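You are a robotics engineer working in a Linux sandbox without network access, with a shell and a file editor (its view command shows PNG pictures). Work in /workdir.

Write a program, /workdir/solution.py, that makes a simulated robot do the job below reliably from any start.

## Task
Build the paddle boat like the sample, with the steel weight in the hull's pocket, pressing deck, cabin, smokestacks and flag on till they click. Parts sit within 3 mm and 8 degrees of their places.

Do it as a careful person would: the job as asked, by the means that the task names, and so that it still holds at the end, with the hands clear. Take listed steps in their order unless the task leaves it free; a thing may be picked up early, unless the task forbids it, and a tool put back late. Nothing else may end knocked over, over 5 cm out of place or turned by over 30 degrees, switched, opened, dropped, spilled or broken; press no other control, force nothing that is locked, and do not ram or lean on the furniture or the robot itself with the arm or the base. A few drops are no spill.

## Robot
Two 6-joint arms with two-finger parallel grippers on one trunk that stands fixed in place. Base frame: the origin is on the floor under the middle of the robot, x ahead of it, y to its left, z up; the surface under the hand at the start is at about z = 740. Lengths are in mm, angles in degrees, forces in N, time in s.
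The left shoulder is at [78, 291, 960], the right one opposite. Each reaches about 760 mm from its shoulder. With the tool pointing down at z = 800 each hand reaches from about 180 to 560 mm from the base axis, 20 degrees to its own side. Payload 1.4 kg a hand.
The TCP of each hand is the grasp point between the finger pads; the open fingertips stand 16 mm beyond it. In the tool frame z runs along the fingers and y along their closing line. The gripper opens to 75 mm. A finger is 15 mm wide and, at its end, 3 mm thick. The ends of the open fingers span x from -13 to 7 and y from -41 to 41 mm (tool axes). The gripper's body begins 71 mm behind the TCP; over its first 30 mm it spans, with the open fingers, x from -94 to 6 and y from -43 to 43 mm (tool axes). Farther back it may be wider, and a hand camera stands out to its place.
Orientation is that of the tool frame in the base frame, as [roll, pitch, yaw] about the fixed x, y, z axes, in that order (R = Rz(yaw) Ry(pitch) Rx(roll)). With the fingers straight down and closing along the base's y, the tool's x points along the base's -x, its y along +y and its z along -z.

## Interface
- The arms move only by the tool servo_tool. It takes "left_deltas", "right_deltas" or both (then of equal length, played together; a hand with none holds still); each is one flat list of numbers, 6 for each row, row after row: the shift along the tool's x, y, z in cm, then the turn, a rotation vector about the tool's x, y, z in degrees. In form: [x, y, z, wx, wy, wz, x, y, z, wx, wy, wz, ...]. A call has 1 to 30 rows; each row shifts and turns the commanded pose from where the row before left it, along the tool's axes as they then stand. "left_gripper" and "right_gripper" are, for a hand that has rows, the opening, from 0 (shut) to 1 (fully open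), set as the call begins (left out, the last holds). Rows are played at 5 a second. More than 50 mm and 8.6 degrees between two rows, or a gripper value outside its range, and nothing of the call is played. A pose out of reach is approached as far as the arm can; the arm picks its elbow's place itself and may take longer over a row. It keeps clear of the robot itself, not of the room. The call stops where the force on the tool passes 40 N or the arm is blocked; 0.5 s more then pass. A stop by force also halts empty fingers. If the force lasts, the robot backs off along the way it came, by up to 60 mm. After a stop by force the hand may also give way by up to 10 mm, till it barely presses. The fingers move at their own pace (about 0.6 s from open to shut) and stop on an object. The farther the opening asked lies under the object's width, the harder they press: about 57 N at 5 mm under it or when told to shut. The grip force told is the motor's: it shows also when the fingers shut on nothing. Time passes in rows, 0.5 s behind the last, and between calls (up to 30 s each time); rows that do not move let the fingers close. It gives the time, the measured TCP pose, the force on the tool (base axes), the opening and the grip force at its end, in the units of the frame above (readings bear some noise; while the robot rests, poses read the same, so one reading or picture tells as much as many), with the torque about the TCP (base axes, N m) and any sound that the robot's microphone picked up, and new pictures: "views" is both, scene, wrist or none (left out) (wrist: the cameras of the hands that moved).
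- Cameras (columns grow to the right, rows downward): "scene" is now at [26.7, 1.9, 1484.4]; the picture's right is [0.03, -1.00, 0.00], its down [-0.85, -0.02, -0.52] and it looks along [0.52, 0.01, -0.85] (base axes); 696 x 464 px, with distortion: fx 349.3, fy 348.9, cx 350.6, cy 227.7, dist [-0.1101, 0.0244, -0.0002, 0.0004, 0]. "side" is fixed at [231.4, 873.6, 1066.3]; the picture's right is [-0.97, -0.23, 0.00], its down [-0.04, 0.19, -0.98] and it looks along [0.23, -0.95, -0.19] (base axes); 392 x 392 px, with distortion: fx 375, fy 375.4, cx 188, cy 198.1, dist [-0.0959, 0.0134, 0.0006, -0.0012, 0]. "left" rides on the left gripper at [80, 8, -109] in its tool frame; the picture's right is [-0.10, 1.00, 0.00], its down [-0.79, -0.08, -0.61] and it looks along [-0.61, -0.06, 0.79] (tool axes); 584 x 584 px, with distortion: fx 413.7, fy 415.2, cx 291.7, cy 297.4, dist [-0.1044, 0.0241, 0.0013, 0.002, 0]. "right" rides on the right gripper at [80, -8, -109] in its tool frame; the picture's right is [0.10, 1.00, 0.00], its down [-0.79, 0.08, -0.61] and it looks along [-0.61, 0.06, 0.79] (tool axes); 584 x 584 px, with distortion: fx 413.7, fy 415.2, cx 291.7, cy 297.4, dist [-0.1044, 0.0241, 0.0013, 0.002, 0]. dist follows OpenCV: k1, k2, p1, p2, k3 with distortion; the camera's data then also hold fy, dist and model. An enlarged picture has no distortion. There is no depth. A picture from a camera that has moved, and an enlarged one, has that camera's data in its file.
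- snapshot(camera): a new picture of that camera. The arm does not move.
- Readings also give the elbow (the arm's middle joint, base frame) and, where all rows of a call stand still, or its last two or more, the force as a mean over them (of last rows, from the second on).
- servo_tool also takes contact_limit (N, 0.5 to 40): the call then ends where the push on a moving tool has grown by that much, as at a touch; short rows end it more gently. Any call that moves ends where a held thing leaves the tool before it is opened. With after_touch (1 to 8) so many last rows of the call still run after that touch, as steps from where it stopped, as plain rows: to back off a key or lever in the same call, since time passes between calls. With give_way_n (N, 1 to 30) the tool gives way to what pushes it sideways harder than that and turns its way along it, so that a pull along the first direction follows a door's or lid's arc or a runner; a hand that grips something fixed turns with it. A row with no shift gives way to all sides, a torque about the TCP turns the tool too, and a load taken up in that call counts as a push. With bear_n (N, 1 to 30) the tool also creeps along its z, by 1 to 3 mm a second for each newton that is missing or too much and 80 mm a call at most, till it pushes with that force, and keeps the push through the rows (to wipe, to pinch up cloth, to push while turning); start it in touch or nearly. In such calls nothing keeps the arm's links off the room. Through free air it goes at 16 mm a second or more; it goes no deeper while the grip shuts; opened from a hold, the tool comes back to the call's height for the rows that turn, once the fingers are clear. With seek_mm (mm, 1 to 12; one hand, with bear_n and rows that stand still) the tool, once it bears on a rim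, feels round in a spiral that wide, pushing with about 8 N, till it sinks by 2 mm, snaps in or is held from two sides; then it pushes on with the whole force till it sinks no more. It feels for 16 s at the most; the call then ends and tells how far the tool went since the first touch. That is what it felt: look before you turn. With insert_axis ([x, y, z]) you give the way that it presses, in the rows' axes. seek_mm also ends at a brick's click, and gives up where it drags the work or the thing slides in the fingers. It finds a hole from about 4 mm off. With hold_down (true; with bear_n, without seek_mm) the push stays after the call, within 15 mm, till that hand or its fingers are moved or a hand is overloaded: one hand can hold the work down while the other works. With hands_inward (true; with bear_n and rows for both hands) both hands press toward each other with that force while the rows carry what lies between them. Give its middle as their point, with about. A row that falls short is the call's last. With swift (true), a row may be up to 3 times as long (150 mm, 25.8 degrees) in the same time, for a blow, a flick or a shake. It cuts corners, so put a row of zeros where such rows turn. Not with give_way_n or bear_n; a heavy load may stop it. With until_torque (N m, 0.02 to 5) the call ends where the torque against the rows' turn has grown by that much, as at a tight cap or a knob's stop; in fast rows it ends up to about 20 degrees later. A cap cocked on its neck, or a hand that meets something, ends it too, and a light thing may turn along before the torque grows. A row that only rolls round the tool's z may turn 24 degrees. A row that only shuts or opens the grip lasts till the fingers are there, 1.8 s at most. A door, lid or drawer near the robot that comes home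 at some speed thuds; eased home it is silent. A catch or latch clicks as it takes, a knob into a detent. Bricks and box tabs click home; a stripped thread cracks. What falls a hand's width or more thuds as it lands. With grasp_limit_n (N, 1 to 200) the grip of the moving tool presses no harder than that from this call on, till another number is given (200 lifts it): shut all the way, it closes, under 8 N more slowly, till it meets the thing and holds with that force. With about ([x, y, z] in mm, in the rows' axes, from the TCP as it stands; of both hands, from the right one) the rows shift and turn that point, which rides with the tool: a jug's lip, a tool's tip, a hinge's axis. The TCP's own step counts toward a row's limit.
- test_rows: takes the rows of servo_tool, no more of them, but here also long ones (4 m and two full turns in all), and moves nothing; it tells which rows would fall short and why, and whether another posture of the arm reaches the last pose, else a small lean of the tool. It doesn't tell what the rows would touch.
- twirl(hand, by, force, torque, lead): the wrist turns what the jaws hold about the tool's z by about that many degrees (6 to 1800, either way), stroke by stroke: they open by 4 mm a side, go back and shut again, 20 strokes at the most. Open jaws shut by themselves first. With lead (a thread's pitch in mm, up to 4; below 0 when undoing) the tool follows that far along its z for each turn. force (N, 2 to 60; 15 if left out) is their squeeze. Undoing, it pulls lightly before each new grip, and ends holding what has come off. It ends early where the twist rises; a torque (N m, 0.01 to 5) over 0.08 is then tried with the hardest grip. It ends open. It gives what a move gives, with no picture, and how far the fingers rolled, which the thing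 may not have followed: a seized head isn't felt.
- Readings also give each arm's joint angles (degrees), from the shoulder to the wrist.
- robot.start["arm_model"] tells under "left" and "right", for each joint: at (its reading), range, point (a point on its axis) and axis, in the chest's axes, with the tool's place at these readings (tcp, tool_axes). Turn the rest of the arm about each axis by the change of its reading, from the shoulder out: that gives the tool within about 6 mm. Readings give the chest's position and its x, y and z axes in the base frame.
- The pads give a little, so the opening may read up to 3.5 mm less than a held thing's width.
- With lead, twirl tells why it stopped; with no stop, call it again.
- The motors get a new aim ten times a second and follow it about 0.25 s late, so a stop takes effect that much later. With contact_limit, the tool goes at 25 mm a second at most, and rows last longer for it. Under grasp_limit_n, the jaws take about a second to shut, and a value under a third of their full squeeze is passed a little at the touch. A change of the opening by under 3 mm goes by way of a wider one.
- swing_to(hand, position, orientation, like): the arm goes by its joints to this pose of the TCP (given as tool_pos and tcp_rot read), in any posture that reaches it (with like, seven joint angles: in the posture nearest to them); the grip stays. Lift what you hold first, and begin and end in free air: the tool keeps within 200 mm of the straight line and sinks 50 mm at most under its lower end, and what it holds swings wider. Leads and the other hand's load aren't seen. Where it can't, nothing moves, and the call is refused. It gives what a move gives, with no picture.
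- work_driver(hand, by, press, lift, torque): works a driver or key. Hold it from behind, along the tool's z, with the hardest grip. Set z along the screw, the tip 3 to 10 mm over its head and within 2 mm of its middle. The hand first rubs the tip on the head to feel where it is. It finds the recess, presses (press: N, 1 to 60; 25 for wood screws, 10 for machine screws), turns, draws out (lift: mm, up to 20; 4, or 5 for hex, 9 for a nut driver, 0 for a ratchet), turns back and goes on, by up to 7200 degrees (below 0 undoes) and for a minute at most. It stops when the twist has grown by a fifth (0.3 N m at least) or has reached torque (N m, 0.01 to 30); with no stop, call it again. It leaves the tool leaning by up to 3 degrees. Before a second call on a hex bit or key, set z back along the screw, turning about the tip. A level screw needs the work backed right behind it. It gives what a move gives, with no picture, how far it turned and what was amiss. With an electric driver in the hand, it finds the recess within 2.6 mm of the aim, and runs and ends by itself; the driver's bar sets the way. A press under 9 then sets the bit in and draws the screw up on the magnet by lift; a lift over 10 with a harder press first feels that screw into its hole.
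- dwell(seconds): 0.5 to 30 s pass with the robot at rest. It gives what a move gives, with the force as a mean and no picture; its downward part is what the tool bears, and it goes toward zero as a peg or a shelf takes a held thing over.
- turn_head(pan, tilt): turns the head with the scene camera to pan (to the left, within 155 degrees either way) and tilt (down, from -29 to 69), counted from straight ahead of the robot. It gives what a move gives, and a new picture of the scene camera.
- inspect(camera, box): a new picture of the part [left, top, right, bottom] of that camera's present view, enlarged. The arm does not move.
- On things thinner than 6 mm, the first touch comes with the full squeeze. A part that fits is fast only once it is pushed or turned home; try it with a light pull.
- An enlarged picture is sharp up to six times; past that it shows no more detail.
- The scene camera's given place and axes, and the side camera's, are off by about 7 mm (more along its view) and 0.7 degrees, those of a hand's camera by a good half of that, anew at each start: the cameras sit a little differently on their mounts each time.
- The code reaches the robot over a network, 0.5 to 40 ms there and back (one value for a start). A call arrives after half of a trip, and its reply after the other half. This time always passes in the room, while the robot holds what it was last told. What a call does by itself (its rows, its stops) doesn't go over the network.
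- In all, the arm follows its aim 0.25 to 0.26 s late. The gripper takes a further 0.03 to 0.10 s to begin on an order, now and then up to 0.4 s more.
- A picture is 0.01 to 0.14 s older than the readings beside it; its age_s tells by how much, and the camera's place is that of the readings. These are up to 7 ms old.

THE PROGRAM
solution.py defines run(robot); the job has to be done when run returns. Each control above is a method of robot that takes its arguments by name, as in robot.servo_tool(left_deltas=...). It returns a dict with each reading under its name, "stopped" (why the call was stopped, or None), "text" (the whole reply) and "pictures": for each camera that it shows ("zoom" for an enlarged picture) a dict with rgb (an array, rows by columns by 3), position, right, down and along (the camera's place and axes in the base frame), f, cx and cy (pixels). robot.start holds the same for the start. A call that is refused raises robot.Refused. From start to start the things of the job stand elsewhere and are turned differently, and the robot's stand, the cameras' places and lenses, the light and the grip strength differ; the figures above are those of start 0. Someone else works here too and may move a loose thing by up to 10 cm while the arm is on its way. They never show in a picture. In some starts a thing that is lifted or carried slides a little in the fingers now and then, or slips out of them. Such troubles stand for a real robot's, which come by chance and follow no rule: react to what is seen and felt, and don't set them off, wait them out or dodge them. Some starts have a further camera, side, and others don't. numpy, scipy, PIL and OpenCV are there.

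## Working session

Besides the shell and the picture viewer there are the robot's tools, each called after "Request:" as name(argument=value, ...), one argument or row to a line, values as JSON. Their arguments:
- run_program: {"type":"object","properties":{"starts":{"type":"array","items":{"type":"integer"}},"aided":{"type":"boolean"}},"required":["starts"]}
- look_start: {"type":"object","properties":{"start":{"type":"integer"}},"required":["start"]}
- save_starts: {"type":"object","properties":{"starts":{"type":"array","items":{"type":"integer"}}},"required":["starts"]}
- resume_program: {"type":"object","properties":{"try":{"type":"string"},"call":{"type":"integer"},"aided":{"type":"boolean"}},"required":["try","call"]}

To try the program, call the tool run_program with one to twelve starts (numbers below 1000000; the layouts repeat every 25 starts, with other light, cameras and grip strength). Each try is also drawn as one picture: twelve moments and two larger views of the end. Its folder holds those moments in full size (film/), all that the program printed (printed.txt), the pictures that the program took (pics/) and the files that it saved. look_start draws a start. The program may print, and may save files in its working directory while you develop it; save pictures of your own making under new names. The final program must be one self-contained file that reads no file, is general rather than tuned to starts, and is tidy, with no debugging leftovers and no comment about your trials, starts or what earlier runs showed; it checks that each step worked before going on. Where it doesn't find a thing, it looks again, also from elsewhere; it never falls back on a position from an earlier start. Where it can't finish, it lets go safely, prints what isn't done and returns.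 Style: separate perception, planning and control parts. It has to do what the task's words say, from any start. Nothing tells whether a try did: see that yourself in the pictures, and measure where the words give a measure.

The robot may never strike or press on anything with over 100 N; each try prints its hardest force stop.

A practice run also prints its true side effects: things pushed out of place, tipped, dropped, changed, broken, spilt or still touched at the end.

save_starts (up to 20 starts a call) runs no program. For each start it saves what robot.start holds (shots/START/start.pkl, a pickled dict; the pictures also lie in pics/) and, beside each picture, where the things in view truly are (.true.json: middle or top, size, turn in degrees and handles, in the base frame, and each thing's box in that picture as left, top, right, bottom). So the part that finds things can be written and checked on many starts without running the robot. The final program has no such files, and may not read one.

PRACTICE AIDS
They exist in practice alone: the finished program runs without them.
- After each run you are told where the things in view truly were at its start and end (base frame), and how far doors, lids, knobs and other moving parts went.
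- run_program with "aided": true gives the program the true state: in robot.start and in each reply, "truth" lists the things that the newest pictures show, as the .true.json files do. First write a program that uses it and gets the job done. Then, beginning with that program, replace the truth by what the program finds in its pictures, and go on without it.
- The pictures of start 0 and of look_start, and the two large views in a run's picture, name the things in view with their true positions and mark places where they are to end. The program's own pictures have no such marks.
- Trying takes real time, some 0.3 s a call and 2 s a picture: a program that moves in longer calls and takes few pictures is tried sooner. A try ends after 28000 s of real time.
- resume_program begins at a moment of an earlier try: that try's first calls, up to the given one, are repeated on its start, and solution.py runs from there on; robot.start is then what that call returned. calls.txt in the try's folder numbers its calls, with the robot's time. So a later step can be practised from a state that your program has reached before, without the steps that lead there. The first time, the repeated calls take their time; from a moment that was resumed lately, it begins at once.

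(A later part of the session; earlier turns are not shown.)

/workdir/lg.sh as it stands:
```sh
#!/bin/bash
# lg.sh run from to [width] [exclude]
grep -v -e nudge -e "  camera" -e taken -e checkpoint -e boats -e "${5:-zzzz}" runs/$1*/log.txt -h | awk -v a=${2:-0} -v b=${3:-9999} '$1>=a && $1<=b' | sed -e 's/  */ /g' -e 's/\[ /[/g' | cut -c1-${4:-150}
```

```bash
cd /workdir; cat dev/plan.py
```

```text
from scene import *
from arm import *
from itertools import product

STANDOFF = 45.0         # how far behind its grasp a hand stops to look
HOVER = 20.0            # how far over the start of its fit a part is brought
MARGINS = (32.0, 22.0, 12.0)    # the room to keep on a way, in the order of choice
PRESS_FORCE = 20.0
PARKED = np.array([0.0, -20.0, 80.0, 80.0, 90.0, 0.0])
WALLS = np.array([498.0, 170.0])
NEXT_KIT = (((-800, -140, -20), (-400, 170, 70)), ((-560, 25, 0), (-408, 110, 255)))
OWN_BODY = ((STAND[::2], STAND[1::2]), ((-80, -70, 900), (75, 70, 1560)))
GRIPPER_BOXES = (((-97, -48, -150), (11, 48, -60)), ((0, -16, -160), (95, 16, -118)))
CAMERA_BALL = (np.array([89.0, 0.0, -121.0]), 26.0)
HAND_MARKS = np.array([(*CAMERA_BALL[0], CAMERA_BALL[1]), (-93, 0, -60, 0), (-25, 0, -8, 0), (0, 0, 15.8, 0)])
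REGRASP_COST = 2.0


@dataclass(eq=False)
class Grip:
    pose: np.ndarray    # the tool in the part's frame
    width: float
    cost: float
    firm: bool          # fit for setting the part in its place


@lru_cache(maxsize=None)
def grips(kind):
    """Every way to hold a kind of part, with the pads' patch of contact centred on the hold."""
    x, z = np.meshgrid(np.arange(-26, 7.1, 0.5), np.arange(-8, 15.9, 0.5))
    on_pad = (x <= np.interp(z, FINGER[:, 0], FINGER[:, 1])) & (x >= np.interp(z, FINGER[:, 0], FINGER[:, 2]))
    pad = np.c_[x[on_pad], 0 * x[on_pad], z[on_pad]]
    found = []
    for hold in kind.holds:
        place = inverse(UPRIGHT if hold.rest is None else hold.rest) @ shift(*hold.at)
        for tilt in range(-40, 80, 5):
            leaning = turn(1, -tilt) @ TOOL_DOWN
            points = apply(leaning, pad)
            rise = hold.tips - points[:, 2].min()
            patch = points[(points[:, 2] + rise > hold.band[0]) & (points[:, 2] + rise < hold.band[1])]
            pose = shift(-patch[:, 0].mean(), 0, rise) @ leaning
            found += [Grip(place @ turn(2, way) @ pose, hold.width, hold.cost, hold.firm) for way in hold.headings]
    return [grip for grip in found if gripper_gap(apply(inverse(grip.pose), kind.shape.skin), grip.width + 3.0) > 0.6]


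def tilt_of(tools):
    """How far tools lean about their closing lines: positive with the camera's side down."""
    return np.degrees(np.arctan2(-tools[..., 2, 0], -tools[..., 2, 2]))


@lru_cache(maxsize=None)
def landings(kind, rest_index):
    """How a part is held, relative to a rest, when it is let go there, and how far it then leans; by grip and twin.

    Where the hand would have to lie too flat, the part leans in its stead and falls into the rest."""
    rest, shape = kind.rests[rest_index], kind.shape
    floor = apply(rest, shape.vertices)[:, 2].min()
    poses, leans = [], []
    for grip in grips(kind):
        for twin in kind.twins:
            tool, held = rest @ twin @ grip.pose, rest @ twin
            lean = np.clip(tilt_of(tool) - np.clip(tilt_of(tool), -20.0, 35.0), -kind.lean_limit, kind.lean_limit)
            if lean:
                held = frame(rotvec(np.radians(lean) * tool[:3, 1])) @ held
                held[2, 3] = floor - (shape.vertices @ held[2, :3]).min()
            poses.append(inverse(rest) @ held)
            leans.append(abs(lean))
    return np.reshape(poses, (-1, len(kind.twins), 4, 4)), np.reshape(leans, (-1, len(kind.twins)))


def box_points(low, high):
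    return np.stack(np.meshgrid(*np.linspace(low, high, 3).T), -1).reshape(-1, 3)


def gripper_gap(points, opening):
    """The least distance of points, given in the tool's frame, from the fingers, the gripper's body and its camera."""
    x, y, z = points[:, 0], np.abs(points[:, 1]) - opening / 2, points[:, 2]
    front, back, inner, outer = (np.interp(z, FINGER[:, 0], FINGER[:, k]) for k in range(1, 5))
    beyond = np.array([np.maximum(x - front, 0.78 * (back - x)), np.maximum(inner - y, y - outer), np.maximum(z - 15.8, -62 - z)])
    least = (np.sqrt((np.maximum(beyond, 0) ** 2).sum(0)) + np.minimum(beyond.max(0), 0)).min(initial=99.0)
    behind = points[z < -35]
    gaps = [box_gap(behind, *box) for box in GRIPPER_BOXES] + [np.linalg.norm(behind - CAMERA_BALL[0], axis=1) - CAMERA_BALL[1]]
    return min(least, np.min(gaps, initial=99.0) - 2.0)


@lru_cache(maxsize=None)
def gripper_balls(opening):
    """Points on the gripper's outside, in the tool's frame, with the room that each needs."""
    z = np.r_[15.8:-20:-3.0, -20:-61:-10.0]
    front, back, inner, outer = (np.interp(z, FINGER[:, 0], FINGER[:, k]) for k in range(1, 5))
    fingers = np.vstack([np.c_[x, side * (opening / 2 + y), z]
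                         for x in (front, (front + back) / 2, back) for y in (inner, outer) for side in (-1, 1)])
    body = np.vstack([box_points(*box) for box in GRIPPER_BOXES])
    return np.vstack([fingers, body, CAMERA_BALL[0]]), np.r_[np.zeros(len(fingers)), np.full(len(body), 2.0), CAMERA_BALL[1] + 2.0]


SAMPLE_SKIN = thinned(SAMPLE_BOAT.skin, 3.0)


class Space:
    """Tells how much room an arm has among the things of a scene."""

    def __init__(self, scene, arms, without=None):
        self.base = scene.base
        cloud = np.vstack([scene.boat.skin, SAMPLE_SKIN, FITTINGS.skin])
        self.cloud = np.vstack([cloud[cloud[:, 2] > 2.5]]
                               + [apply(part.pose, part.kind.shape.skin) for part in scene.loose if part is not without])
        self.other_arm = {hand: arm_balls(other, PARKED) for hand, other in zip(HANDS, HANDS[::-1])}

    def around(self, points, radii):
        """Room from the walls, the next kit and the robot's own body."""
        own = apply(inverse(self.base), points)
        gaps = ([(WALLS - points[:, :2]).min(1)] + [box_gap(points, *box) for box in NEXT_KIT]
                + [box_gap(own, *box) for box in OWN_BODY])
        return (np.min(gaps, axis=0) - radii).min()

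    def room(self, arm, q, tool, opening, part=None, carried=None):
        """The least gap of the arm at these joints; also from a further part, and that of a carried one."""
        points, radii = gripper_balls(round(opening))
        near = self.cloud[np.abs(self.cloud[:, 0] - tool[0, 3]) < 190]
        if part is not None:
            near = np.vstack([near, apply(part.pose, part.kind.shape.skin)])
        near = apply(inverse(tool), near)
        least = gripper_gap(near[(np.abs(near[:, 1]) < 80) & (near[:, 2] < 35)], opening)
        if carried is not None:
            shape = carried.kind.shape
            least = min(least, box_gap(apply(inverse(carried.pose), near), shape.low, shape.high).min(initial=99.0))
            corners = apply(carried.pose, box_points(shape.low, shape.high))
            points, radii = np.vstack([points, corners]), np.r_[radii, np.zeros(len(corners))]
        points = apply(tool, points)
        least = min(least, (points[:, 2] - radii - ground(points, 2.0 + radii)).min(), self.around(points, radii) - 2.0)
        balls, sizes = (a[2:] for a in arm_balls(arm.hand, q))
        others, other_sizes = self.other_arm[arm.hand]
        apart = np.linalg.norm(balls[:, None] - others, axis=2) - sizes[:, None] - other_sizes
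        balls = apply(self.base, balls)
        return min(least, self.around(balls, sizes), apart.min() - 30.0, (balls[:, 2] - sizes).min() - 40.0)

    def clear(self, arm, way, opening, carried, margin):
        """Whether a way through these joint angles keeps a margin, which may shrink toward its ends."""
        steps = [way[0]]
        for a, b in zip(way, way[1:]):
            far, turned = gap(forward(arm.hand, a), forward(arm.hand, b))
            steps += list(np.linspace(a, b, 2 + int(max(far / 14.0, turned / 5.0, np.abs(b - a).max() / 4.0)))[1:])
        tools = [arm.model.footing() @ forward(arm.hand, q + arm.model.errors[:6]) for q in steps]
        along = np.r_[0, np.cumsum([sum(gap(a, b)) for a, b in zip(tools, tools[1:])])]

        def room(k):
            return self.room(arm, steps[k], tools[k], opening, carried=carried)

        needed = np.minimum(room(0) + margin / 80.0 * along, room(-1) + margin / 80.0 * (along[-1] - along)) - 2.0
        order = np.argsort(np.arange(len(steps)) * 0.618 % 1)
        return all(room(k) >= min(margin, needed[k]) for k in order)

    def route(self, arm, goal, opening, carried=None):
        """Legs of joint angles from where the arm is to a goal, as low as a wide margin allows, and that margin."""
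        start = arm.angles

        def raised(q, up, back):
            tool = arm.model.tool(q)
            inward = unit((apply(self.base, arm_root(arm.hand)) - tool[:3, 3]) * [1, 1, 0])
            return arm.model.rough_joints(shift(*(back * inward + [0, 0, up])) @ tool)

        heights = [arm.model.tool(q)[2, 3] for q in (start, goal)]
        detours = [[]]
        for back in (0, 40, 110):
            for level in min(heights) + np.array([0, 20, 40, 65, 95, 130, 180]):
                detours.append([raised(q, max(0, level - z), back) for q, z in zip((start, goal), heights)])
        for up, back in ((60, 0), (100, 60), (0, 0), (40, -60)):
            folded = [np.r_[q[0], PARKED[1:]] for q in (start, goal)]
            detours += [[raised(start, up, back), *turning, raised(goal, up, back)] for turning in (folded[:1], folded[1:], folded)]
        ways = [[start, *detour, goal] for detour in detours if joint_margin(np.array(detour or [PARKED])).min() > 1.0]
        for margin in MARGINS:
            for way in ways:
                way = [start] + [b for a, b in zip(way, way[1:]) if np.abs(b - a).max() > 0.7]
                if self.clear(arm, way, opening, carried, margin):
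                    return [list(np.linspace(a, b, 9)[1:]) for a, b in zip(way, way[1:])] or [[goal]], margin
        raise Setback("there is no free way")


def hand_costs(arm, tools, rise, fine):
    """How awkward it is to hold each tool pose, the standoff behind it and a pose above it; infinite where it can't be.

    For fine work, a stretched arm counts for more."""
    marks = tools[..., None, :3, 3] + np.einsum("...ij,kj->...ki", tools[..., :3, :3], HAND_MARKS[:, :3])
    room = np.minimum(marks[..., 2] - ground(marks), WALLS[1] - marks[..., 1]) - HAND_MARKS[:, 3]
    free = (room.min(-1) > 0) & (tools[..., 2, 2] < -0.5)
    costs, tools = np.full(free.shape, np.inf), tools[free]
    q = np.array([arm.model.rough_joints(M) for M in (tools, tools @ shift(z=-STANDOFF), shift(z=rise) @ tools)])
    margin, elbow = joint_margin(q).min(0), q[..., 2].min(0)
    cost = (0.6 * ramp(margin, 14.0, 2.0) + 1.2 * ramp(elbow, 65.0, 25.0) + fine * 3.0 * ramp(elbow, 52.0, 28.0) ** 2
            + (q[0, :, 5] / 170.0) ** 2 + ((q[0, :, 4] - 90.0) / 60.0) ** 2
            + (np.degrees(np.arccos(-np.maximum(tools[:, 2, 2], -1))) / 60.0) ** 2)
    costs[free] = np.where(margin > 2.0, cost, np.inf)
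    return costs


@dataclass(eq=False)
class Site:
    """Where a transfer can begin or end."""
    pose: np.ndarray        # of the part at rest
    held: np.ndarray        # its poses in the hand there, by grip and variant, relative to that
    costs: np.ndarray       # of these
    seated: bool = False


@dataclass(eq=False)
class Stop:
    """One end of a transfer."""
    cost: float
    pose: np.ndarray = None     # of the part in the hand, turned so that the grip applies
    opening: float = 0.0        # that has room there
    rest: np.ndarray = None     # the part's pose without the hand


@dataclass(eq=False)
class Transfer:
    cost: float
    arm: "Arm"
    grip: Grip
    pick: Stop
    drop: Stop
    final: bool


class Planner:
    """Chooses the hand and the grip for one part, with stops on the board between grips where one won't do."""

    def __init__(self, scene, arms, part, failed=()):
        self.scene, self.arms, self.part, self.kind = scene, arms, part, part.kind
        self.space = Space(scene, arms, without=part)
        self.grips = grips(self.kind)
        self.grip_poses = np.array([grip.pose for grip in self.grips])
        self.grip_costs = np.array([[grip.cost for grip in self.grips]] * len(arms))
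        for transfer in failed:
            alike = np.einsum("gij,ij->g", self.grip_poses[:, :3, :3], transfer.grip.pose[:3, :3]) > 2.9
            self.grip_costs[arms.index(transfer.arm), alike] += 0.4
        self.stops = {}

    def lying(self, pose):
        skews = np.array(self.kind.skews)
        held = both(self.kind.twins, [turn(2, skew) for skew in skews])
        return Site(pose, held[None], np.tile(np.abs(skews) / 6.0, len(self.kind.twins))[None])

    def landing(self, pose, rest_index):
        held, leans = landings(self.kind, rest_index)
        return Site(pose, held, leans / 20.0)

    def seat(self, pose):
        tilts = tilt_of(self.grip_poses)
        costs = np.where([grip.firm for grip in self.grips], (tilts / 32.0) ** 2 + 0.02 * np.maximum(0, -tilts), np.inf)
        return Site(pose, self.kind.twins[None], costs[:, None], seated=True)

    def rough_costs(self, site, wanted=True):
        """By arm, grip and variant, without a look at the things around; only for the arms' grips that are wanted."""
        size = (len(self.grips), site.held.shape[1])
        costs = np.full((len(self.arms), *size), np.inf)
        for arm, own, rows in zip(self.arms, costs, np.broadcast_to(wanted, costs.shape[:2])):
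            tools = site.pose @ np.broadcast_to(site.held, (*size, 4, 4))[rows] @ self.grip_poses[rows, None]
            own[rows] = hand_costs(arm, tools, HOVER + self.kind.lead if site.seated else 30.0, site.seated)
        return costs + site.costs

    def stop(self, site, hand, row, costs):
        """The best variant for an arm's grip at a site, with the room around the hand taken into account."""
        if (site, hand, row) not in self.stops:
            best = Stop(np.inf)
            for k in np.argsort(costs)[:14]:
                if costs[k] < best.cost:
                    pose = site.pose @ site.held[row % len(site.held), k]
                    rest = site.pose @ self.kind.twins[k * len(self.kind.twins) // len(costs)]
                    cost, opening = self.rate(self.arms[hand], self.grips[row], pose, rest, site.seated)
                    best = min(best, Stop(cost + costs[k], pose, opening, rest), key=lambda stop: stop.cost)
            self.stops[site, hand, row] = best
        return self.stops[site, hand, row]

    def rate(self, arm, grip, pose, rest, seated):
        """The cost of the narrowness around a grip, and the best opening to come or leave with."""
        tool, part = pose @ grip.pose, Part(self.kind, rest)
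        q = arm.model.rough_joints(tool)
        best = (np.inf, 0.0)
        if seated and self.kind.clicks and not can_press(arm, q):
            return best
        shut = min(self.space.room(arm, q, M, grip.width) for M in (tool, shift(z=12.0) @ tool))
        for spare in (24.0, 16.0, 10.0, 7.0) if shut > 1.2 else ():
            opening = min(75.0, grip.width + spare)
            cost = ramp(opening - grip.width, 20.0, 6.0) * (0.55 if seated else 1.35)
            if cost >= best[0]:
                break
            rooms = [shut]
            for back in (0.0, 8.0, 20.0, STANDOFF):
                if min(rooms) > 1.2:
                    away = tool @ shift(z=-back)
                    rooms.append(self.space.room(arm, arm.model.rough_joints(away), away, opening, part))
            if min(rooms) > 1.2:
                cost += 2.0 * ramp(min(rooms), 2.4, 1.2) + 1.5 * ramp(min(rooms[2:]), 5.0, 2.0) + ramp(rooms[-1], 14.0, 2.0)
                best = min(best, (cost, opening))
        if best[0] == np.inf:
            return best
        eye = tool @ shift(z=0.0 if seated else -STANDOFF) @ arm.model.mount[:, 3]
        return best[0] + 2.0 * self.scene.hidden(part, eye[:3]), best[1]

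    def true_costs(self, site):
        """By arm and grip."""
        costs = self.rough_costs(site)
        return np.array([[self.stop(site, hand, row, own).cost for row, own in enumerate(rows)] for hand, rows in enumerate(costs)])

    def between(self, start, end, limit=np.inf):
        """The cheapest single transfer from one site to another, if one costs less than the limit."""
        picks, drops = self.rough_costs(start), self.rough_costs(end)
        least, best = self.grip_costs + picks.min(2) + drops.min(2), None
        for hand, row in sorted(np.argwhere(least < limit).tolist(), key=lambda index: least[tuple(index)]):
            if least[hand, row] >= limit:
                break
            pick = self.stop(start, hand, row, picks[hand, row])
            if self.grip_costs[hand, row] + pick.cost + drops[hand, row].min() < limit:
                drop = self.stop(end, hand, row, drops[hand, row])
                if self.grip_costs[hand, row] + pick.cost + drop.cost < limit:
                    limit = self.grip_costs[hand, row] + pick.cost + drop.cost
                    best = Transfer(limit, self.arms[hand], self.grips[row], pick, drop, end.seated)
        return best

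    def open_sites(self, rest_indices):
        """Where the part can be set down, on open stretches of the board."""
        shape, sites = self.kind.shape, []
        for x in np.arange(-240.0, 230.0, 52.0):
            for y in (-95.0, -55.0, 0.0, 45.0):
                near = self.space.cloud[np.linalg.norm(self.space.cloud[:, :2] - [x, y], axis=1) < shape.radius + 30] * [1, 1, 0]
                for index in rest_indices:
                    lying = apply(self.kind.rests[index], shape.vertices - shape.centre)
                    low, high = lying.min(0), lying.max(0)
                    for yaw in self.kind.headings(self.kind.rests[index])[::2]:
                        place = shift(x, y, -low[2]) @ turn(2, yaw)
                        if (within(BOARD, apply(place, lying), -8.0).all()
                                and box_gap(apply(inverse(place), near), low, high).min(initial=99.0) > 22):
                            sites.append(self.landing(place @ self.kind.rests[index] @ shift(*-shape.centre), index))
        return sites

    def transfer(self, seat):
        """The next transfer of the part on its way to a seat."""
        start, end = self.lying(self.part.pose), self.seat(seat)
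        best = self.between(start, end)
        limit = np.inf if best is None else best.cost - REGRASP_COST
        if limit < 1.5 or best is not None and started(self.part, seat):
            return best
        picks, onward = (self.grip_costs + self.true_costs(site) for site in (start, end))
        sites = self.open_sites([0])
        ways = np.array([sum(np.linalg.norm((site.pose - pose)[:2, 3]) for pose in (start.pose, seat)) / 1500.0 for site in sites])
        rests = ways + self.least_through(onward, [self.lying(site.pose) for site in sites])
        options = zip(rests + self.least_through(picks, sites), ways, sites)
        for least, way, site in sorted(options, key=lambda option: option[0])[:30]:
            second = least < limit and self.between(self.lying(site.pose), end, limit - way)
            first = second and self.between(start, site, limit - way - second.cost)
            if first:
                best, limit = first, first.cost + second.cost + way - 0.3
        return best or self.fetch(start, picks, sites, rests)

    def least_through(self, costs, sites):
        """For each site, the least sum of a grip's cost elsewhere and its rough cost there."""
        return np.array([(costs + self.rough_costs(site, costs < np.inf).min(2)).min() for site in sites])

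    def fetch(self, start, picks, uprights, rests):
        """A transfer that only lays the part where it can be stood up next."""
        onward = np.full(picks.shape, np.inf)
        for k in np.argsort(rests)[:60]:
            onward = np.minimum(onward, self.grip_costs + self.rough_costs(uprights[k]).min(2) + rests[k])
        sites = self.open_sites(range(1, len(self.kind.rests)))
        costs = self.least_through(picks, sites) + self.least_through(onward, [self.lying(site.pose) for site in sites])
        for k in np.argsort(costs)[:30]:
            first = costs[k] < np.inf and self.between(start, sites[k])
            if first:
                return first
        raise Setback(f"no grip reaches the {self.kind.name}")

    def set_aside(self, transfer):
        """A stop nearby where the part in the hand can be put down again."""
        hand, row = self.arms.index(transfer.arm), self.grips.index(transfer.grip)
        wanted = np.arange(len(self.grips)) == row
        options = [(np.linalg.norm((site.pose - transfer.arm.tool)[:3, 3]) / 300.0, self.rough_costs(site, wanted)[hand, row], site)
                   for site in self.open_sites([0])]
        for _, costs, site in sorted(options, key=lambda option: option[0] + option[1].min())[:20]:
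            stop = self.stop(site, hand, row, costs)
            if stop.cost < np.inf:
                return stop
        return transfer.pick


def can_press(arm, q):
    return joint_margin(q + push_offset(arm.hand, q, (0, 0, 8), np.array([0, 0, -PRESS_FORCE]))) > -4.0


def corner_starts(space, arm, seat):
    """Poses for the held box that dip one corner into its fit, each with the signs of that corner; best first.

    The box tends to be nearer to the camera than it looks, so a corner on that side is set down farther inside."""
    part, view, found = arm.held, unit((seat[:3, 3] - arm.eye) * [1, 1, 0]), []
    for x, y, extra in product((-1, 1), (-1, 1), (0.0, 3.0, 6.0)):
        corner = seat[:3, 3] + part.kind.shape.high * [x, y, -1]
        inward = (3.0 + extra * np.abs(view)) * [-x, -y, 0]
        pose = shift(*(corner + inward)) @ turn(1, 6.0 * x) @ turn(0, -9.0 * y) @ shift(*-corner) @ seat
        tool = pose @ inverse(part.pose)
        cost = hand_costs(arm, tool[None], 15.0, True)[0] + abs(extra - 3.5 * (inward @ view > 0)) / 3.0
        if cost < np.inf:
            room = space.room(arm, arm.model.rough_joints(tool), shift(z=2.0) @ tool, arm.opening)
            found.append((cost + 3.0 * ramp(room, 2.0, -1.0), x, y, pose))
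    return [start[1:] for start in sorted(found, key=lambda start: start[0])]


def viewpoints(space, arm, target, distance, margin):
    """Joint angles from which the hand's camera has a target in clear view, with the camera's direction; best first."""
    outward = target - apply(space.base, arm_root(arm.hand))
    bearing = np.degrees(np.arctan2(outward[1], outward[0]))
    aim = apply(arm.model.mount, distance * unit([0, -0.27, 1]))
    found = []
    for tilt in range(-10, 51, 15):
        for roll in range(-90, 91, 30):
            for further in (0, 70, 160):
                R = turn(2, bearing) @ turn(1, -tilt) @ turn(2, roll) @ TOOL_DOWN
                ray = unit(R[:3, :3] @ (aim - arm.model.mount[:3, 3]))
                tool = shift(*(target - apply(R, aim) - further * ray)) @ R
                q = arm.model.rough_joints(tool)
                if joint_margin(q) > 6 and ray[2] < -0.4 and space.room(arm, q, tool, 75.0) > margin:
                    found.append((further / 80.0 + (roll / 120.0) ** 2 + 3 * (1 + ray[2]), q, ray))
                    break
    return [(q, ray) for _, q, ray in sorted(found, key=lambda view: view[0])]


class Aim:
    """Where to try a fit next. The camera may misjudge its place, mostly along the view; each miss narrows that down."""

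    def __init__(self, view, play):
        self.spots = np.stack(np.meshgrid(*[np.linspace(-3.0, 3.0, 31)] * 2), -1).reshape(-1, 2)
        along = self.spots @ unit(view[:2])
        self.odds = (1 + along ** 2 / 1.8 + ((self.spots ** 2).sum(1) - along ** 2) / 0.6) ** -2.5
        self.play = play

    def chances(self, spot, blur):
        return ramp(np.linalg.norm(self.spots - spot, ord=4, axis=1), self.play + blur, self.play - blur)

    def best(self):
        return max(self.spots, key=lambda spot: self.odds @ self.chances(spot, 0.6))

    def missed(self, spot):
        self.odds = self.odds * (1 - 0.85 * self.chances(spot, 0.3))
```

```bash
cd /workdir; grep -h "REVIEW life" runs/03[0-6]*/log.txt | sed -e 's/  */ /g' | cut -c1-120; ./lg.sh 036_start227 0 9999 200 | sed -n '/PLAN deck/,/PLAN life/p' | head -70
```

```text
319 465 REVIEW life ring 0.81 [-0.1 0.2 0. ]
290 439 REVIEW life ring 0.82 [-0.2 -0.9 -0. ]
275 391 REVIEW life ring 0.80 [ 0.9 -0.1 -0. ]
262 390 REVIEW life ring 0.81 [-0.2 -0.1 -0. ]
249 366 REVIEW life ring 0.80 [-0.4 0.2 0. ]
287 421 REVIEW life ring 0.77 [ 0.7 -0.2 -0. ]
240 330 REVIEW life ring 0.79 [ 0.6 -0.1 -0. ]
365 537 REVIEW life ring 0.75 [-0.1 1.5 0. ]
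320 504 REVIEW life ring 0.80 [1.2 1. 0. ]
486 729 REVIEW life ring 0.80 [ 0.4 -1.1 -0. ]
279 411 REVIEW life ring 0.79 [ 0.3 0.3 -0. ]
257 374 REVIEW life ring 0.82 [ 0.8 -0.5 -0. ]
512 766 REVIEW life ring 0.78 [ 0.4 -1.1 -0. ]
310 447 REVIEW life ring 0.81 [-0.2 -1.1 -0. ]
276 398 REVIEW life ring 0.81 [ 1.1 0.1 -0. ]
280 359 REVIEW life ring 0.82 [-0. -0.6 -0. ]
267 374 REVIEW life ring 0.83 [ 1. -0.2 -0. ]
443 565 REVIEW life ring 0.80 [-0.2 0.4 0. ]
284 393 REVIEW life ring 0.75 [0.1 1.2 0. ]
290 443 REVIEW life ring 0.83 [ 0.6 0.2 -0. ]
258 371 REVIEW life ring 0.82 [ 0.4 -0.5 -0. ]
283 423 REVIEW life ring 0.81 [ 0.4 -0.1 -0. ]
221 329 REVIEW life ring 0.76 [-0.1 -0.5 -0. ]
220 318 REVIEW life ring 0.84 [ 0.2 -1.3 -0. ]
262 368 REVIEW life ring 0.82 [-0.3 -0.2 -0. ]
252 368 REVIEW life ring 0.78 [-0.3 -0.1 -0. ]
141 216 PLAN deck right 2.56 final True w 44 68.00 68.00 [-197.8 68.4 11.7] tilt [24.4 25. ]
141 216 route 3 32.00
143 223 placed 0.00 False [0. 0. 0. 0. 0. 0.]
143 223 sight deck 0.91 [-1.3 2.4 0.7 0.9 0.1 -0.2] [91.4]
145 224 placed 0.00 False [0. 0.3 -0.1 -0.1 0. -0. ]
145 224 sight deck 0.88 [-0.5 1.3 -0. -1.4 -0.1 -0.1] [87.7]
147 227 settle 1 [0.3 -0.3 -0.7 0.1 0. 0.3]
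148 229 gripped 43.10 44
149 230 route 3 32.00
151 236 placed 0.72 False [0.4 -0.2 -0.2 0. 0.1 0.1]
151 236 sight deck 0.93 [-0.2 0.2 0.2 1.9 0.3 0.9] [92.8 77.4]
162 247 settle 10 [0.2 -0. -0.3 0.6 1.3 0. ]
163 247 placed 0.78 False [-0.1 -0.1 0.2 -0. -0. -0.1]
163 247 sight deck 0.93 [0. -0.1 -0. -0.3 -0. -0. ] [93. 84.9]
163 247 lined 9.12 [0.1 -0.1 -0.1 0.9 1.4 -0. ]
173 256 settle 10 [0.6 -0.3 -0. 0.8 1.2 0.2]
174 256 placed 0.77 False [0.1 0. 0. 0. -0. 0. ]
174 256 sight deck 0.92 [0. -0. 0. -0.1 -0. -0. ] [91.8 83.6]
174 256 lined 9.06 [0.6 -0.2 -0.1 0.9 1.2 0.2]
184 266 settle 10 [2.2 -1.3 -0.3 0.7 0.8 0.2]
185 266 placed 0.74 False [0.3 0.2 -0.1 -0. 0. 0. ]
185 266 sight deck 0.92 [-0. -0. 0. 0. -0. -0.1] [91.5 79.7]
185 266 lined 9.64 [2.4 -1.3 -0.6 0.6 0.8 0.2]
195 275 settle 10 [-0.2 0.3 0.5 1. 1.4 0. ]
196 275 placed 0.78 False [-0.1 -0.2 -0.3 0. -0. -0. ]
196 275 sight deck 0.92 [0. -0. -0. -0. -0. -0.] [91.8 83.7]
196 275 lined 8.38 [-0.4 0.7 0.6 1. 1.5 0. ]
206 285 settle 10 [-0.4 0.6 -0. 1. 1.4 0. ]
207 285 placed 0.77 False [0. -0.1 -0.1 0. 0. -0. ]
207 285 sight deck 0.93 [0. -0. 0. -0. -0. -0.] [92.7 83.5]
207 285 lined 8.95 [-0.3 0.8 0.1 1. 1.4 0.1]
217 294 settle 10 [0.7 -0.3 0.1 0.7 1.1 0.1]
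218 294 placed 0.79 False [0.1 0.2 0.2 -0. 0. 0. ]
218 294 sight deck 0.90 [-0. -0. -0. -0. -0. -0.] [89.8 85.3]
218 294 lined 8.99 [0.9 -0.5 0. 0.7 1.1 0.1]
220 297 placed 0.79 False [-0.1 -0.1 0.4 -0. -0. 0.1]
220 297 sight deck 0.89 [-0. -0. 0. 0. 0. -0.] [88.7 85.8]
220 297 sunk 0.80 [0. 0.] [-2.1 3.4 5. 0.1 -0.8 -0.3] [-4.3 -2.5 4.3]
231 308 settle 10 [0. -0. 0.1 1. 1.4 0.3]
232 308 placed 0.75 False [-0.1 0.2 -0.3 0. -0. -0. ]
232 308 sight deck 0.92 [-0. -0. -0. 0. 0. -0.] [91.5 81.1]
232 308 lined 9.19 [-0.2 0.2 -0.2 1. 1.5 0.3]
242 317 settle 10 [0.1 -0.2 -0.3 0.9 1.4 0.1]
243 317 placed 0.75 False [-0.1 -0.3 0. 0. -0. -0. ]
243 317 sight deck 0.92 [0. 0. -0. 0. -0. -0.] [91.9 81.3]
243 317 lined 8.98 [0.1 -0.1 0. 0.9 1.4 0.1]
253 326 settle 10 [0.2 -0.1 0.1 0.9 1.4 0.1]
254 326 placed 0.75 False [0. -0. -0.2 0. 0. -0. ]
254 326 sight deck 0.90 [-0. 0. -0. -0. -0. -0.] [90.1 81. ]
254 326 lined 8.93 [0.2 0.1 0.1 0.9 1.4 0.1]
264 336 settle 10 [-0. 0.4 0.2 0.9 1.4 0.1]
265 336 placed 0.76 False [0.3 0.2 -0. -0. 0. 0. ]
265 336 sight deck 0.91 [-0. 0. -0. 0. -0. -0.] [91.3 82.4]
265 336 lined 8.94 [0.3 0.3 0.1 0.9 1.4 0.1]
275 346 settle 10 [0.5 -0.1 0.7 0.6 1.4 0. ]
276 346 placed 0.76 False [-0.2 -0.1 0.1 0. -0.1 0. ]
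276 346 sight deck 0.90 [0. 0. -0. 0. -0. -0.] [90.5 81.9]
276 346 lined 8.10 [0.2 -0.2 0.9 0.6 1.4 0.1]
286 355 settle 10 [0.2 -0.1 -0.6 0.6 1.4 0.2]
287 355 placed 0.75 False [0. 0.1 -0. -0. 0. -0.1]
287 355 sight deck 0.89 [-0. 0. -0. 0. 0. -0.] [89.1 81.3]
287 355 lined 9.69 [0.3 -0.1 -0.7 0.6 1.4 0.1]
289 357 placed 0.68 False [0.1 -0.1 0.2 0. 0. 0. ]
289 357 sight deck 0.91 [0. 0. 0. 0. -0. -0.1] [90.6 74.9]
289 357 sunk 0.80 [0. 0.] [-0.2 0.1 2.5 -0.6 -1.5 -0.2] [-3.7 -1.6 2.8]
290 359 lowered [0.2 -0.2 -1.1 -0.2 0. 0.2] [2.5 1.5 0. ]
291 360 pushed 3.00 [0.3 -0.1 -1. -0.2 -0. 0.1] [2.9 0.3 2.7]
292 361 >> heard: snap
292 361 pushed 5.00 [0.2 0.3 -0.4 -0.1 -0.1 0.1] [1.4 0.5 3.3]
294 362 placed 0.82 False [-0.2 -0.6 0.5 -0. -0. -0.1]
```

```bash
cd /workdir; cat dev/kin.py; awk '$1>=150 && $1<=175' runs/036_start227/log.txt | cut -c1-170 | head -60
```

```text
import numpy as np
from copy import copy
from geom import *

HANDS = ("left", "right")
SIDE = {"left": -1.0, "right": 1.0}
JOINT_LOW = np.array([-148.0, -88.0, 24.0, -88.0, 2.0, -118.0])
JOINT_HIGH = np.array([173.0, 118.0, 175.0, 88.0, 178.0, 118.0])
UPPER_ARM, FOREARM, FOREARM_BEND = 264.0, np.hypot(245.0, 60.0), np.degrees(np.arctan2(60.0, 245.0))
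WRIST_LINK, TOOL_LENGTH, TOOL_CRANK = 74.0, 166.3, 44.0
TOOL_DOWN = np.diag([-1.0, 1.0, -1.0, 1.0])


def arm_root(hand):
    return np.array([60.0, -300.0 * SIDE[hand], 960.0])


def arm_links(hand, q):
    """Frames behind each of the six joints, then the tool's frame."""
    s = SIDE[hand]
    steps = (frame(None, arm_root(hand)) @ turn(2, s * q[0]),
             shift(20.0) @ turn(1, q[1]),
             shift(z=UPPER_ARM) @ turn(1, q[2] - 90),
             shift(245.0, 0, 60.0) @ turn(1, q[3] - 90),
             shift(z=-WRIST_LINK) @ turn(0, -s * (q[4] - 90)),
             turn(2, -s * q[5]),
             shift(-TOOL_CRANK, 0, -TOOL_LENGTH) @ TOOL_DOWN)
    links, M = [], np.eye(4)
    for step in steps:
        M = M @ step
        links.append(M)
    return links


def forward(hand, q):
    return arm_links(hand, q)[-1]


def solve_arm(hand, tools):
    """Joint angles for one tool frame or a stack of them; NaN where the arm is too short."""
    tools = np.asarray(tools)
    s = SIDE[hand]
    x, z, p = tools[..., :3, 0], tools[..., :3, 2], tools[..., :3, 3]
    w = p - TOOL_CRANK * x - TOOL_LENGTH * z - arm_root(hand)
    azimuth = np.arctan2(w[..., 1], w[..., 0])
    out = np.stack([np.cos(azimuth), np.sin(azimuth), 0 * azimuth], -1)
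    across = np.stack([-np.sin(azimuth), np.cos(azimuth), 0 * azimuth], -1)
    lean = np.arctan2((z * out).sum(-1), -z[..., 2])
    swing = np.arcsin(np.clip((z * across).sum(-1), -1, 1))
    ahead = out * np.cos(lean)[..., None] + np.sin(lean)[..., None] * np.array([0, 0, 1.0])
    roll = np.arctan2((x * np.cross(z, ahead)).sum(-1), -(x * ahead).sum(-1))
    r = np.hypot(w[..., 0], w[..., 1]) - 20.0 - WRIST_LINK * np.sin(lean)
    h = w[..., 2] + WRIST_LINK * np.cos(lean)
    with np.errstate(invalid="ignore"):
        bend = np.arccos((r * r + h * h - UPPER_ARM ** 2 - FOREARM ** 2) / (2 * UPPER_ARM * FOREARM))
    shoulder = np.degrees(np.arctan2(r, h) - np.arctan2(FOREARM * np.sin(bend), UPPER_ARM + FOREARM * np.cos(bend)))
    elbow = np.degrees(bend) + FOREARM_BEND
    return np.stack([s * np.degrees(azimuth), shoulder, elbow, 180 - np.degrees(lean) - shoulder - elbow,
                     90 - s * np.degrees(swing), -s * np.degrees(roll)], -1)


def joint_margin(q):
    """Degrees left to the nearest joint limit; very negative out of reach."""
    return np.nan_to_num(np.minimum(q - JOINT_LOW, JOINT_HIGH - q), nan=-999.0).min(-1)


def joint_axes(hand, links):
    s = SIDE[hand]
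    axes = [s * links[0][:3, 2], links[1][:3, 1], links[2][:3, 1], links[3][:3, 1], -s * links[4][:3, 0], -s * links[5][:3, 2]]
    return np.array(axes), np.array([link[:3, 3] for link in links[:6]])


def jacobian(hand, q, point):
    """Shift (mm) of a point in the tool's frame, and turn (degrees), for a degree at each joint; in the base's axes."""
    links = arm_links(hand, q)
    axes, origins = joint_axes(hand, links)
    return np.vstack([np.radians(np.cross(axes, apply(links[-1], point) - origins)).T, axes.T])


STIFFNESS = np.radians([80.0, 80.0, 80.0, 10.0, 10.0, 10.0])    # N m for each degree between command and joint
DEAD_BAND = np.array([0.25, 0.8, 0.65, 0.48, 0.42, 0.43])       # degrees of command that friction swallows
BACKLASH = np.array([0.155, 0.04, 0.015, 0.03, 0.07, 0.07])
FLEX = np.array([0.0, 0.045, 0.03, 0.25, 0.7, 0.0])             # degrees of unread sag for each N m
MASSES = ((1, 1.3, (0, 0, 132)), (2, 1.0, (125, 0, 45)), (3, 0.45, (30, 0, -55)), (4, 0.4, (0, 0, 0)), (5, 0.7, (0, 0, -70)))
# Balls that cover the arm down to the gripper's body: link, middle, radius.
ARM_BALLS = ([(1, (0, 0, z), 55) for z in (0, 70, 140, 200, 264)]
             + [(2, (x, 0, 60 * x / 245), 48) for x in (60, 120, 185, 245)]
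             + [(3, (20, 0, -74), 42), (3, (95, 0, -74), 34), (5, (0, 0, -45), 42)])


def sag(hand, q):
    links = arm_links(hand, q)
    axes, origins = joint_axes(hand, links)
    load = np.zeros(6)
    for link, mass, middle in MASSES:
        lever = apply(links[link], middle) - origins[:link + 1]
        load[:link + 1] += 9.81e-3 * mass * (lever[:, 0] * axes[:link + 1, 1] - lever[:, 1] * axes[:link + 1, 0])
    return FLEX * load


def push_offset(hand, q, point, force):
    """How far the joints' commands must lie beyond the joints for a point of the tool to push with a force."""
    return np.degrees(jacobian(hand, q, point)[:3].T @ force) / 1000.0 / STIFFNESS


def arm_balls(hand, q):
    links = arm_links(hand, q)
    return np.array([apply(links[link], middle) for link, middle, _ in ARM_BALLS]), np.array([b[2] for b in ARM_BALLS], float)


MODEL_SPREAD = np.array([0.4, 0.4, 0.4, 3, 3, 3, 12, 12, 10, 0.5, 0.5, 0.8, 0.6, 0.6, 0.8, 0.15, 0.15, 0.15])


class ArmModel:
    """Where the hand and its camera truly are for given readings, learnt from the camera's sightings of the boats.

    The unknowns are the joints' offsets, the error in the shoulder's place and that in the camera's mount."""

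    def __init__(self, hand, base, mount):
        self.hand, self.base, self.rated_mount = hand, base, mount
        self.errors = np.r_[np.zeros(10), -1.0, np.zeros(7)]
        self.covariance = np.diag(MODEL_SPREAD ** 2)

    def doubted(self):
        """The same model, but far less sure of itself."""
        model = copy(self)
        model.covariance = self.covariance + np.diag(np.r_[0.3 * MODEL_SPREAD[:12], np.zeros(6)] ** 2)
        return model

    def footing(self, errors=None):
        errors = self.errors if errors is None else errors
        root = shift(*arm_root(self.hand))
        return self.base @ root @ twist(errors[6:12]) @ inverse(root)

    @property
    def mount(self):
        return self.rated_mount @ twist(self.errors[12:])

    def tool(self, q):
        return self.footing() @ forward(self.hand, q + self.errors[:6] + sag(self.hand, q))

    def eye(self, q):
        return (self.tool(q) @ self.mount)[:3, 3]

    def rough_joints(self, tools):
        return solve_arm(self.hand, inverse(self.footing()) @ tools) - self.errors[:6]

    def joints(self, tool):
        q = self.rough_joints(tool)
        return q - sag(self.hand, q)

    def expect(self, q):
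        """The camera's pose, its covariance, and how it changes with each unknown."""
        bent = q + sag(self.hand, q)

        def camera(errors):
            return self.footing(errors) @ forward(self.hand, bent + errors[:6]) @ self.rated_mount @ twist(errors[12:])

        M = camera(self.errors)
        J = np.array([untwist(inverse(M) @ camera(self.errors + step)) for step in 0.01 * np.eye(18)]).T / 0.01
        return M, J @ self.covariance @ J.T + np.diag([0.6, 0.6, 0.6, 0.15, 0.15, 0.15]) ** 2, J

    def learn(self, q, seen, covariance):
        """Takes in a camera pose that was fitted with the expected one as its prior."""
        M, expected, J = self.expect(q)
        gain = self.covariance @ J.T @ np.linalg.inv(expected)
        self.errors = self.errors + gain @ untwist(inverse(M) @ seen)
        self.covariance = self.covariance - gain @ (expected - covariance) @ gain.T
        self.covariance += np.diag(np.r_[[0.02] * 6, [0.15] * 3, [0.02] * 3, [0.0] * 6] ** 2)
151   236   placed 0.72 False [ 0.4 -0.2 -0.2  0.   0.1  0.1]
151   236 sight deck 0.93 [-0.2  0.2  0.2  1.9  0.3  0.9] [92.8 77.4]
151   236   camera [ 0.4 -0.2 -0.2  0.   0.1  0.1]
152   238     nudge [-0.5  1.1  1.7  0.8  1.4 -0.2] [-0.5  0.6 -0.7  0.2 -0.5  0.3]
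153   239     nudged [  0. -33.   0. -31.  34.  21.] [ 10.  -4.  -1. -41.  33.  10.]
153   239     nudge [ 0.5 -0.2  1.4  0.5  1.2 -0. ] [-0.3 -1.  -0.2 -0.3  0.3  0.4]
154   240     nudged [  0. -27.   0.  16.   0.   0.] [ -1. -20.  -0.   8.  -5.   2.]
154   240     nudge [ 0.5 -0.2  0.4  0.5  1.2 -0. ] [-0.2 -1.1 -0.2  0.2  0.2  0.1]
155   240     nudged [0. 0. 0. 8. 0. 0.] [-8. -8.  1.  2. -1.  1.]
155   240     nudge [ 0.4 -0.1 -0.1  0.5  1.2 -0. ] [-0.2 -0.2 -0.2  0.3  0.2  0.1]
156   242     nudged [0. 9. 0. 0. 0. 0.] [ -1.   8. -10.  19.   3.  12.]
156   242     nudge [ 0.2  0.1 -0.3  0.6  1.3  0.1] [-0.2  0.5 -0.1 -0.1  0.1 -0. ]
157   242     nudged [0. 5. 0. 0. 0. 0.] [ 3. 18. -1. -2. -1. -5.]
157   242     nudge [0.3 0.  0.8 0.6 1.3 0.1] [-0.2  0.4 -0.1 -0.1  0.1  0. ]
158   243     nudged [  0. -20.   0.   0.   0.   0.] [ 5. -8. 11. -8.  1.  1.]
158   243     nudge [0.1 0.2 1.1 0.6 1.3 0.1] [-0.2 -0.8 -0.2  0.   0.1  0. ]
159   244     nudged [  0. -17.   0.   0.   0.   0.] [ -6. -19.   1.   1.  -2.   9.]
159   244     nudge [ 0.1  0.2 -0.1  0.6  1.2  0.2] [-0.2 -0.8 -0.2 -0.   0.1 -0.1]
160   245     nudged [0. 9. 0. 0. 0. 0.] [-2.  9. -9.  0. -1. -7.]
160   245     nudge [ 0.3  0.  -0.3  0.6  1.2  0.2] [-0.2  0.5 -0.1 -0.   0.2  0. ]
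161   246     nudged [  0.   0.   0.   0.   0. -18.] [-1.  0. -0. -0.  0. -1.]
161   246     nudge [ 0.4  0.  -0.3  0.6  1.2  0.2] [-0.2  0.2 -0.1 -0.   0.1 -0.5]
162   247     nudged [  0.   0.   0.   0.   0. -17.] [  1.  -0.   0.  -0.  -5. -23.]
162   247     nudge [ 0.2 -0.  -0.3  0.6  1.3  0. ] [-0.2  0.2 -0.1 -0.   0.2 -0.4]
162   247   settle 10 [ 0.2 -0.  -0.3  0.6  1.3  0. ]
163   247   placed 0.78 False [-0.1 -0.1  0.2 -0.  -0.  -0.1]
163   247 sight deck 0.93 [ 0.  -0.1 -0.  -0.3 -0.  -0. ] [93.  84.9]
163   247   camera [ 0.1 -0.2  0.1  0.   0.  -0. ]
163   247 lined 9.12 [ 0.1 -0.1 -0.1  0.9  1.4 -0. ]
163   247     nudge [ 0.1 -0.1 -0.1  0.9  1.4 -0. ] [-0.2  0.2 -0.1 -0.   0.2 -0.4]
164   248     nudged [ 0.  0.  0.  0.  0. 24.] [ 0.  0.  0.  1. -6. 14.]
164   248     nudge [ 0.2 -0.1 -0.1  0.9  1.3 -0. ] [-0.1  0.  -0.  -0.   0.1  0.3]
165   249     nudged [ 0.  0.  0.  0.  0. 10.] [0. 0. 0. 0. 0. 0.]
165   249     nudge [ 0.2 -0.1 -0.1  0.9  1.3 -0. ] [-0.1  0.  -0.  -0.   0.1  0.4]
166   250     nudged [ 0.  0.  0.  0.  0. 10.] [0. 0. 0. 0. 0. 0.]
166   250     nudge [ 0.2 -0.1 -0.1  0.9  1.3 -0. ] [-0.1  0.  -0.  -0.   0.1  0.5]
167   251     nudged [ 0.  0.  0.  0.  0. 10.] [0. 0. 0. 0. 0. 0.]
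167   251     nudge [ 0.2 -0.1 -0.1  0.9  1.3 -0. ] [-0.1  0.  -0.  -0.   0.1  0.6]
168   252     nudged [ 0.  0.  0.  0.  0. 10.] [ 7. -1. -2. 10.  3. 29.]
168   252     nudge [ 0.2  0.  -0.1  0.9  1.3  0.2] [-0.1  0.1 -0.  -0.1  0.1  0.4]
169   253     nudged [  0.   0.   0.   0.   0. -27.] [ -6.  -2.  -0.  -1.  -1. -42.]
169   253     nudge [ 0.  -0.  -0.2  0.9  1.4 -0. ] [-0.1  0.1 -0.  -0.1  0.1 -0.1]
170   254     nudged [ 0.  0.  0.  0.  0. 28.] [17.  1.  0. -0. 10. 42.]
170   254     nudge [ 0.3 -0.  -0.1  0.9  1.3  0.2] [-0.2  0.1 -0.  -0.1 -0.   0.1]
171   255     nudged [  0.   0.   0.   0.   0. -27.] [-13.   0.  -0.   2.  -7. -21.]
171   255     nudge [ 0.2  0.  -0.1  0.9  1.3  0.2] [-0.1  0.1 -0.  -0.1  0.1 -0.4]
172   256     nudged [0. 4. 0. 0. 0. 0.] [  2.   0.   1. -20.  -2.  -2.]
172   256     nudge [ 0.7 -0.3 -0.2  0.8  1.2  0.2] [-0.1  0.6 -0.   0.1  0.1 -0.1]
173   256     nudged [ 0.  0.  0. 19.  0.  0.] [ 0. -3.  6. -2.  0.  0.]
173   256     nudge [ 0.6 -0.3 -0.   0.8  1.2  0.2] [-0.1  0.2 -0.1  0.4  0.1 -0.1]
173   256   settle 10 [ 0.6 -0.3 -0.   0.8  1.2  0.2]
174   256   placed 0.77 False [ 0.1  0.   0.   0.  -0.   0. ]
174   256 sight deck 0.92 [ 0.  -0.   0.  -0.1 -0.  -0. ] [91.8 83.6]
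174   256   camera [ 0.1 -0.1  0.1  0.   0.   0. ]
174   256 lined 9.06 [ 0.6 -0.2 -0.1  0.9  1.2  0.2]
174   256     nudge [ 0.6 -0.2 -0.1  0.9  1.2  0.2] [-0.1  0.2 -0.1  0.4  0.1 -0.1]
175   258     nudged [  0.   0.   0.   0.   0. -24.] [  9.   1.   0.   1.   2. -10.]
175   258     nudge [ 0.5 -0.2 -0.1  0.9  1.2  0.1] [-0.1  0.1 -0.   0.1  0.  -0.4]
```

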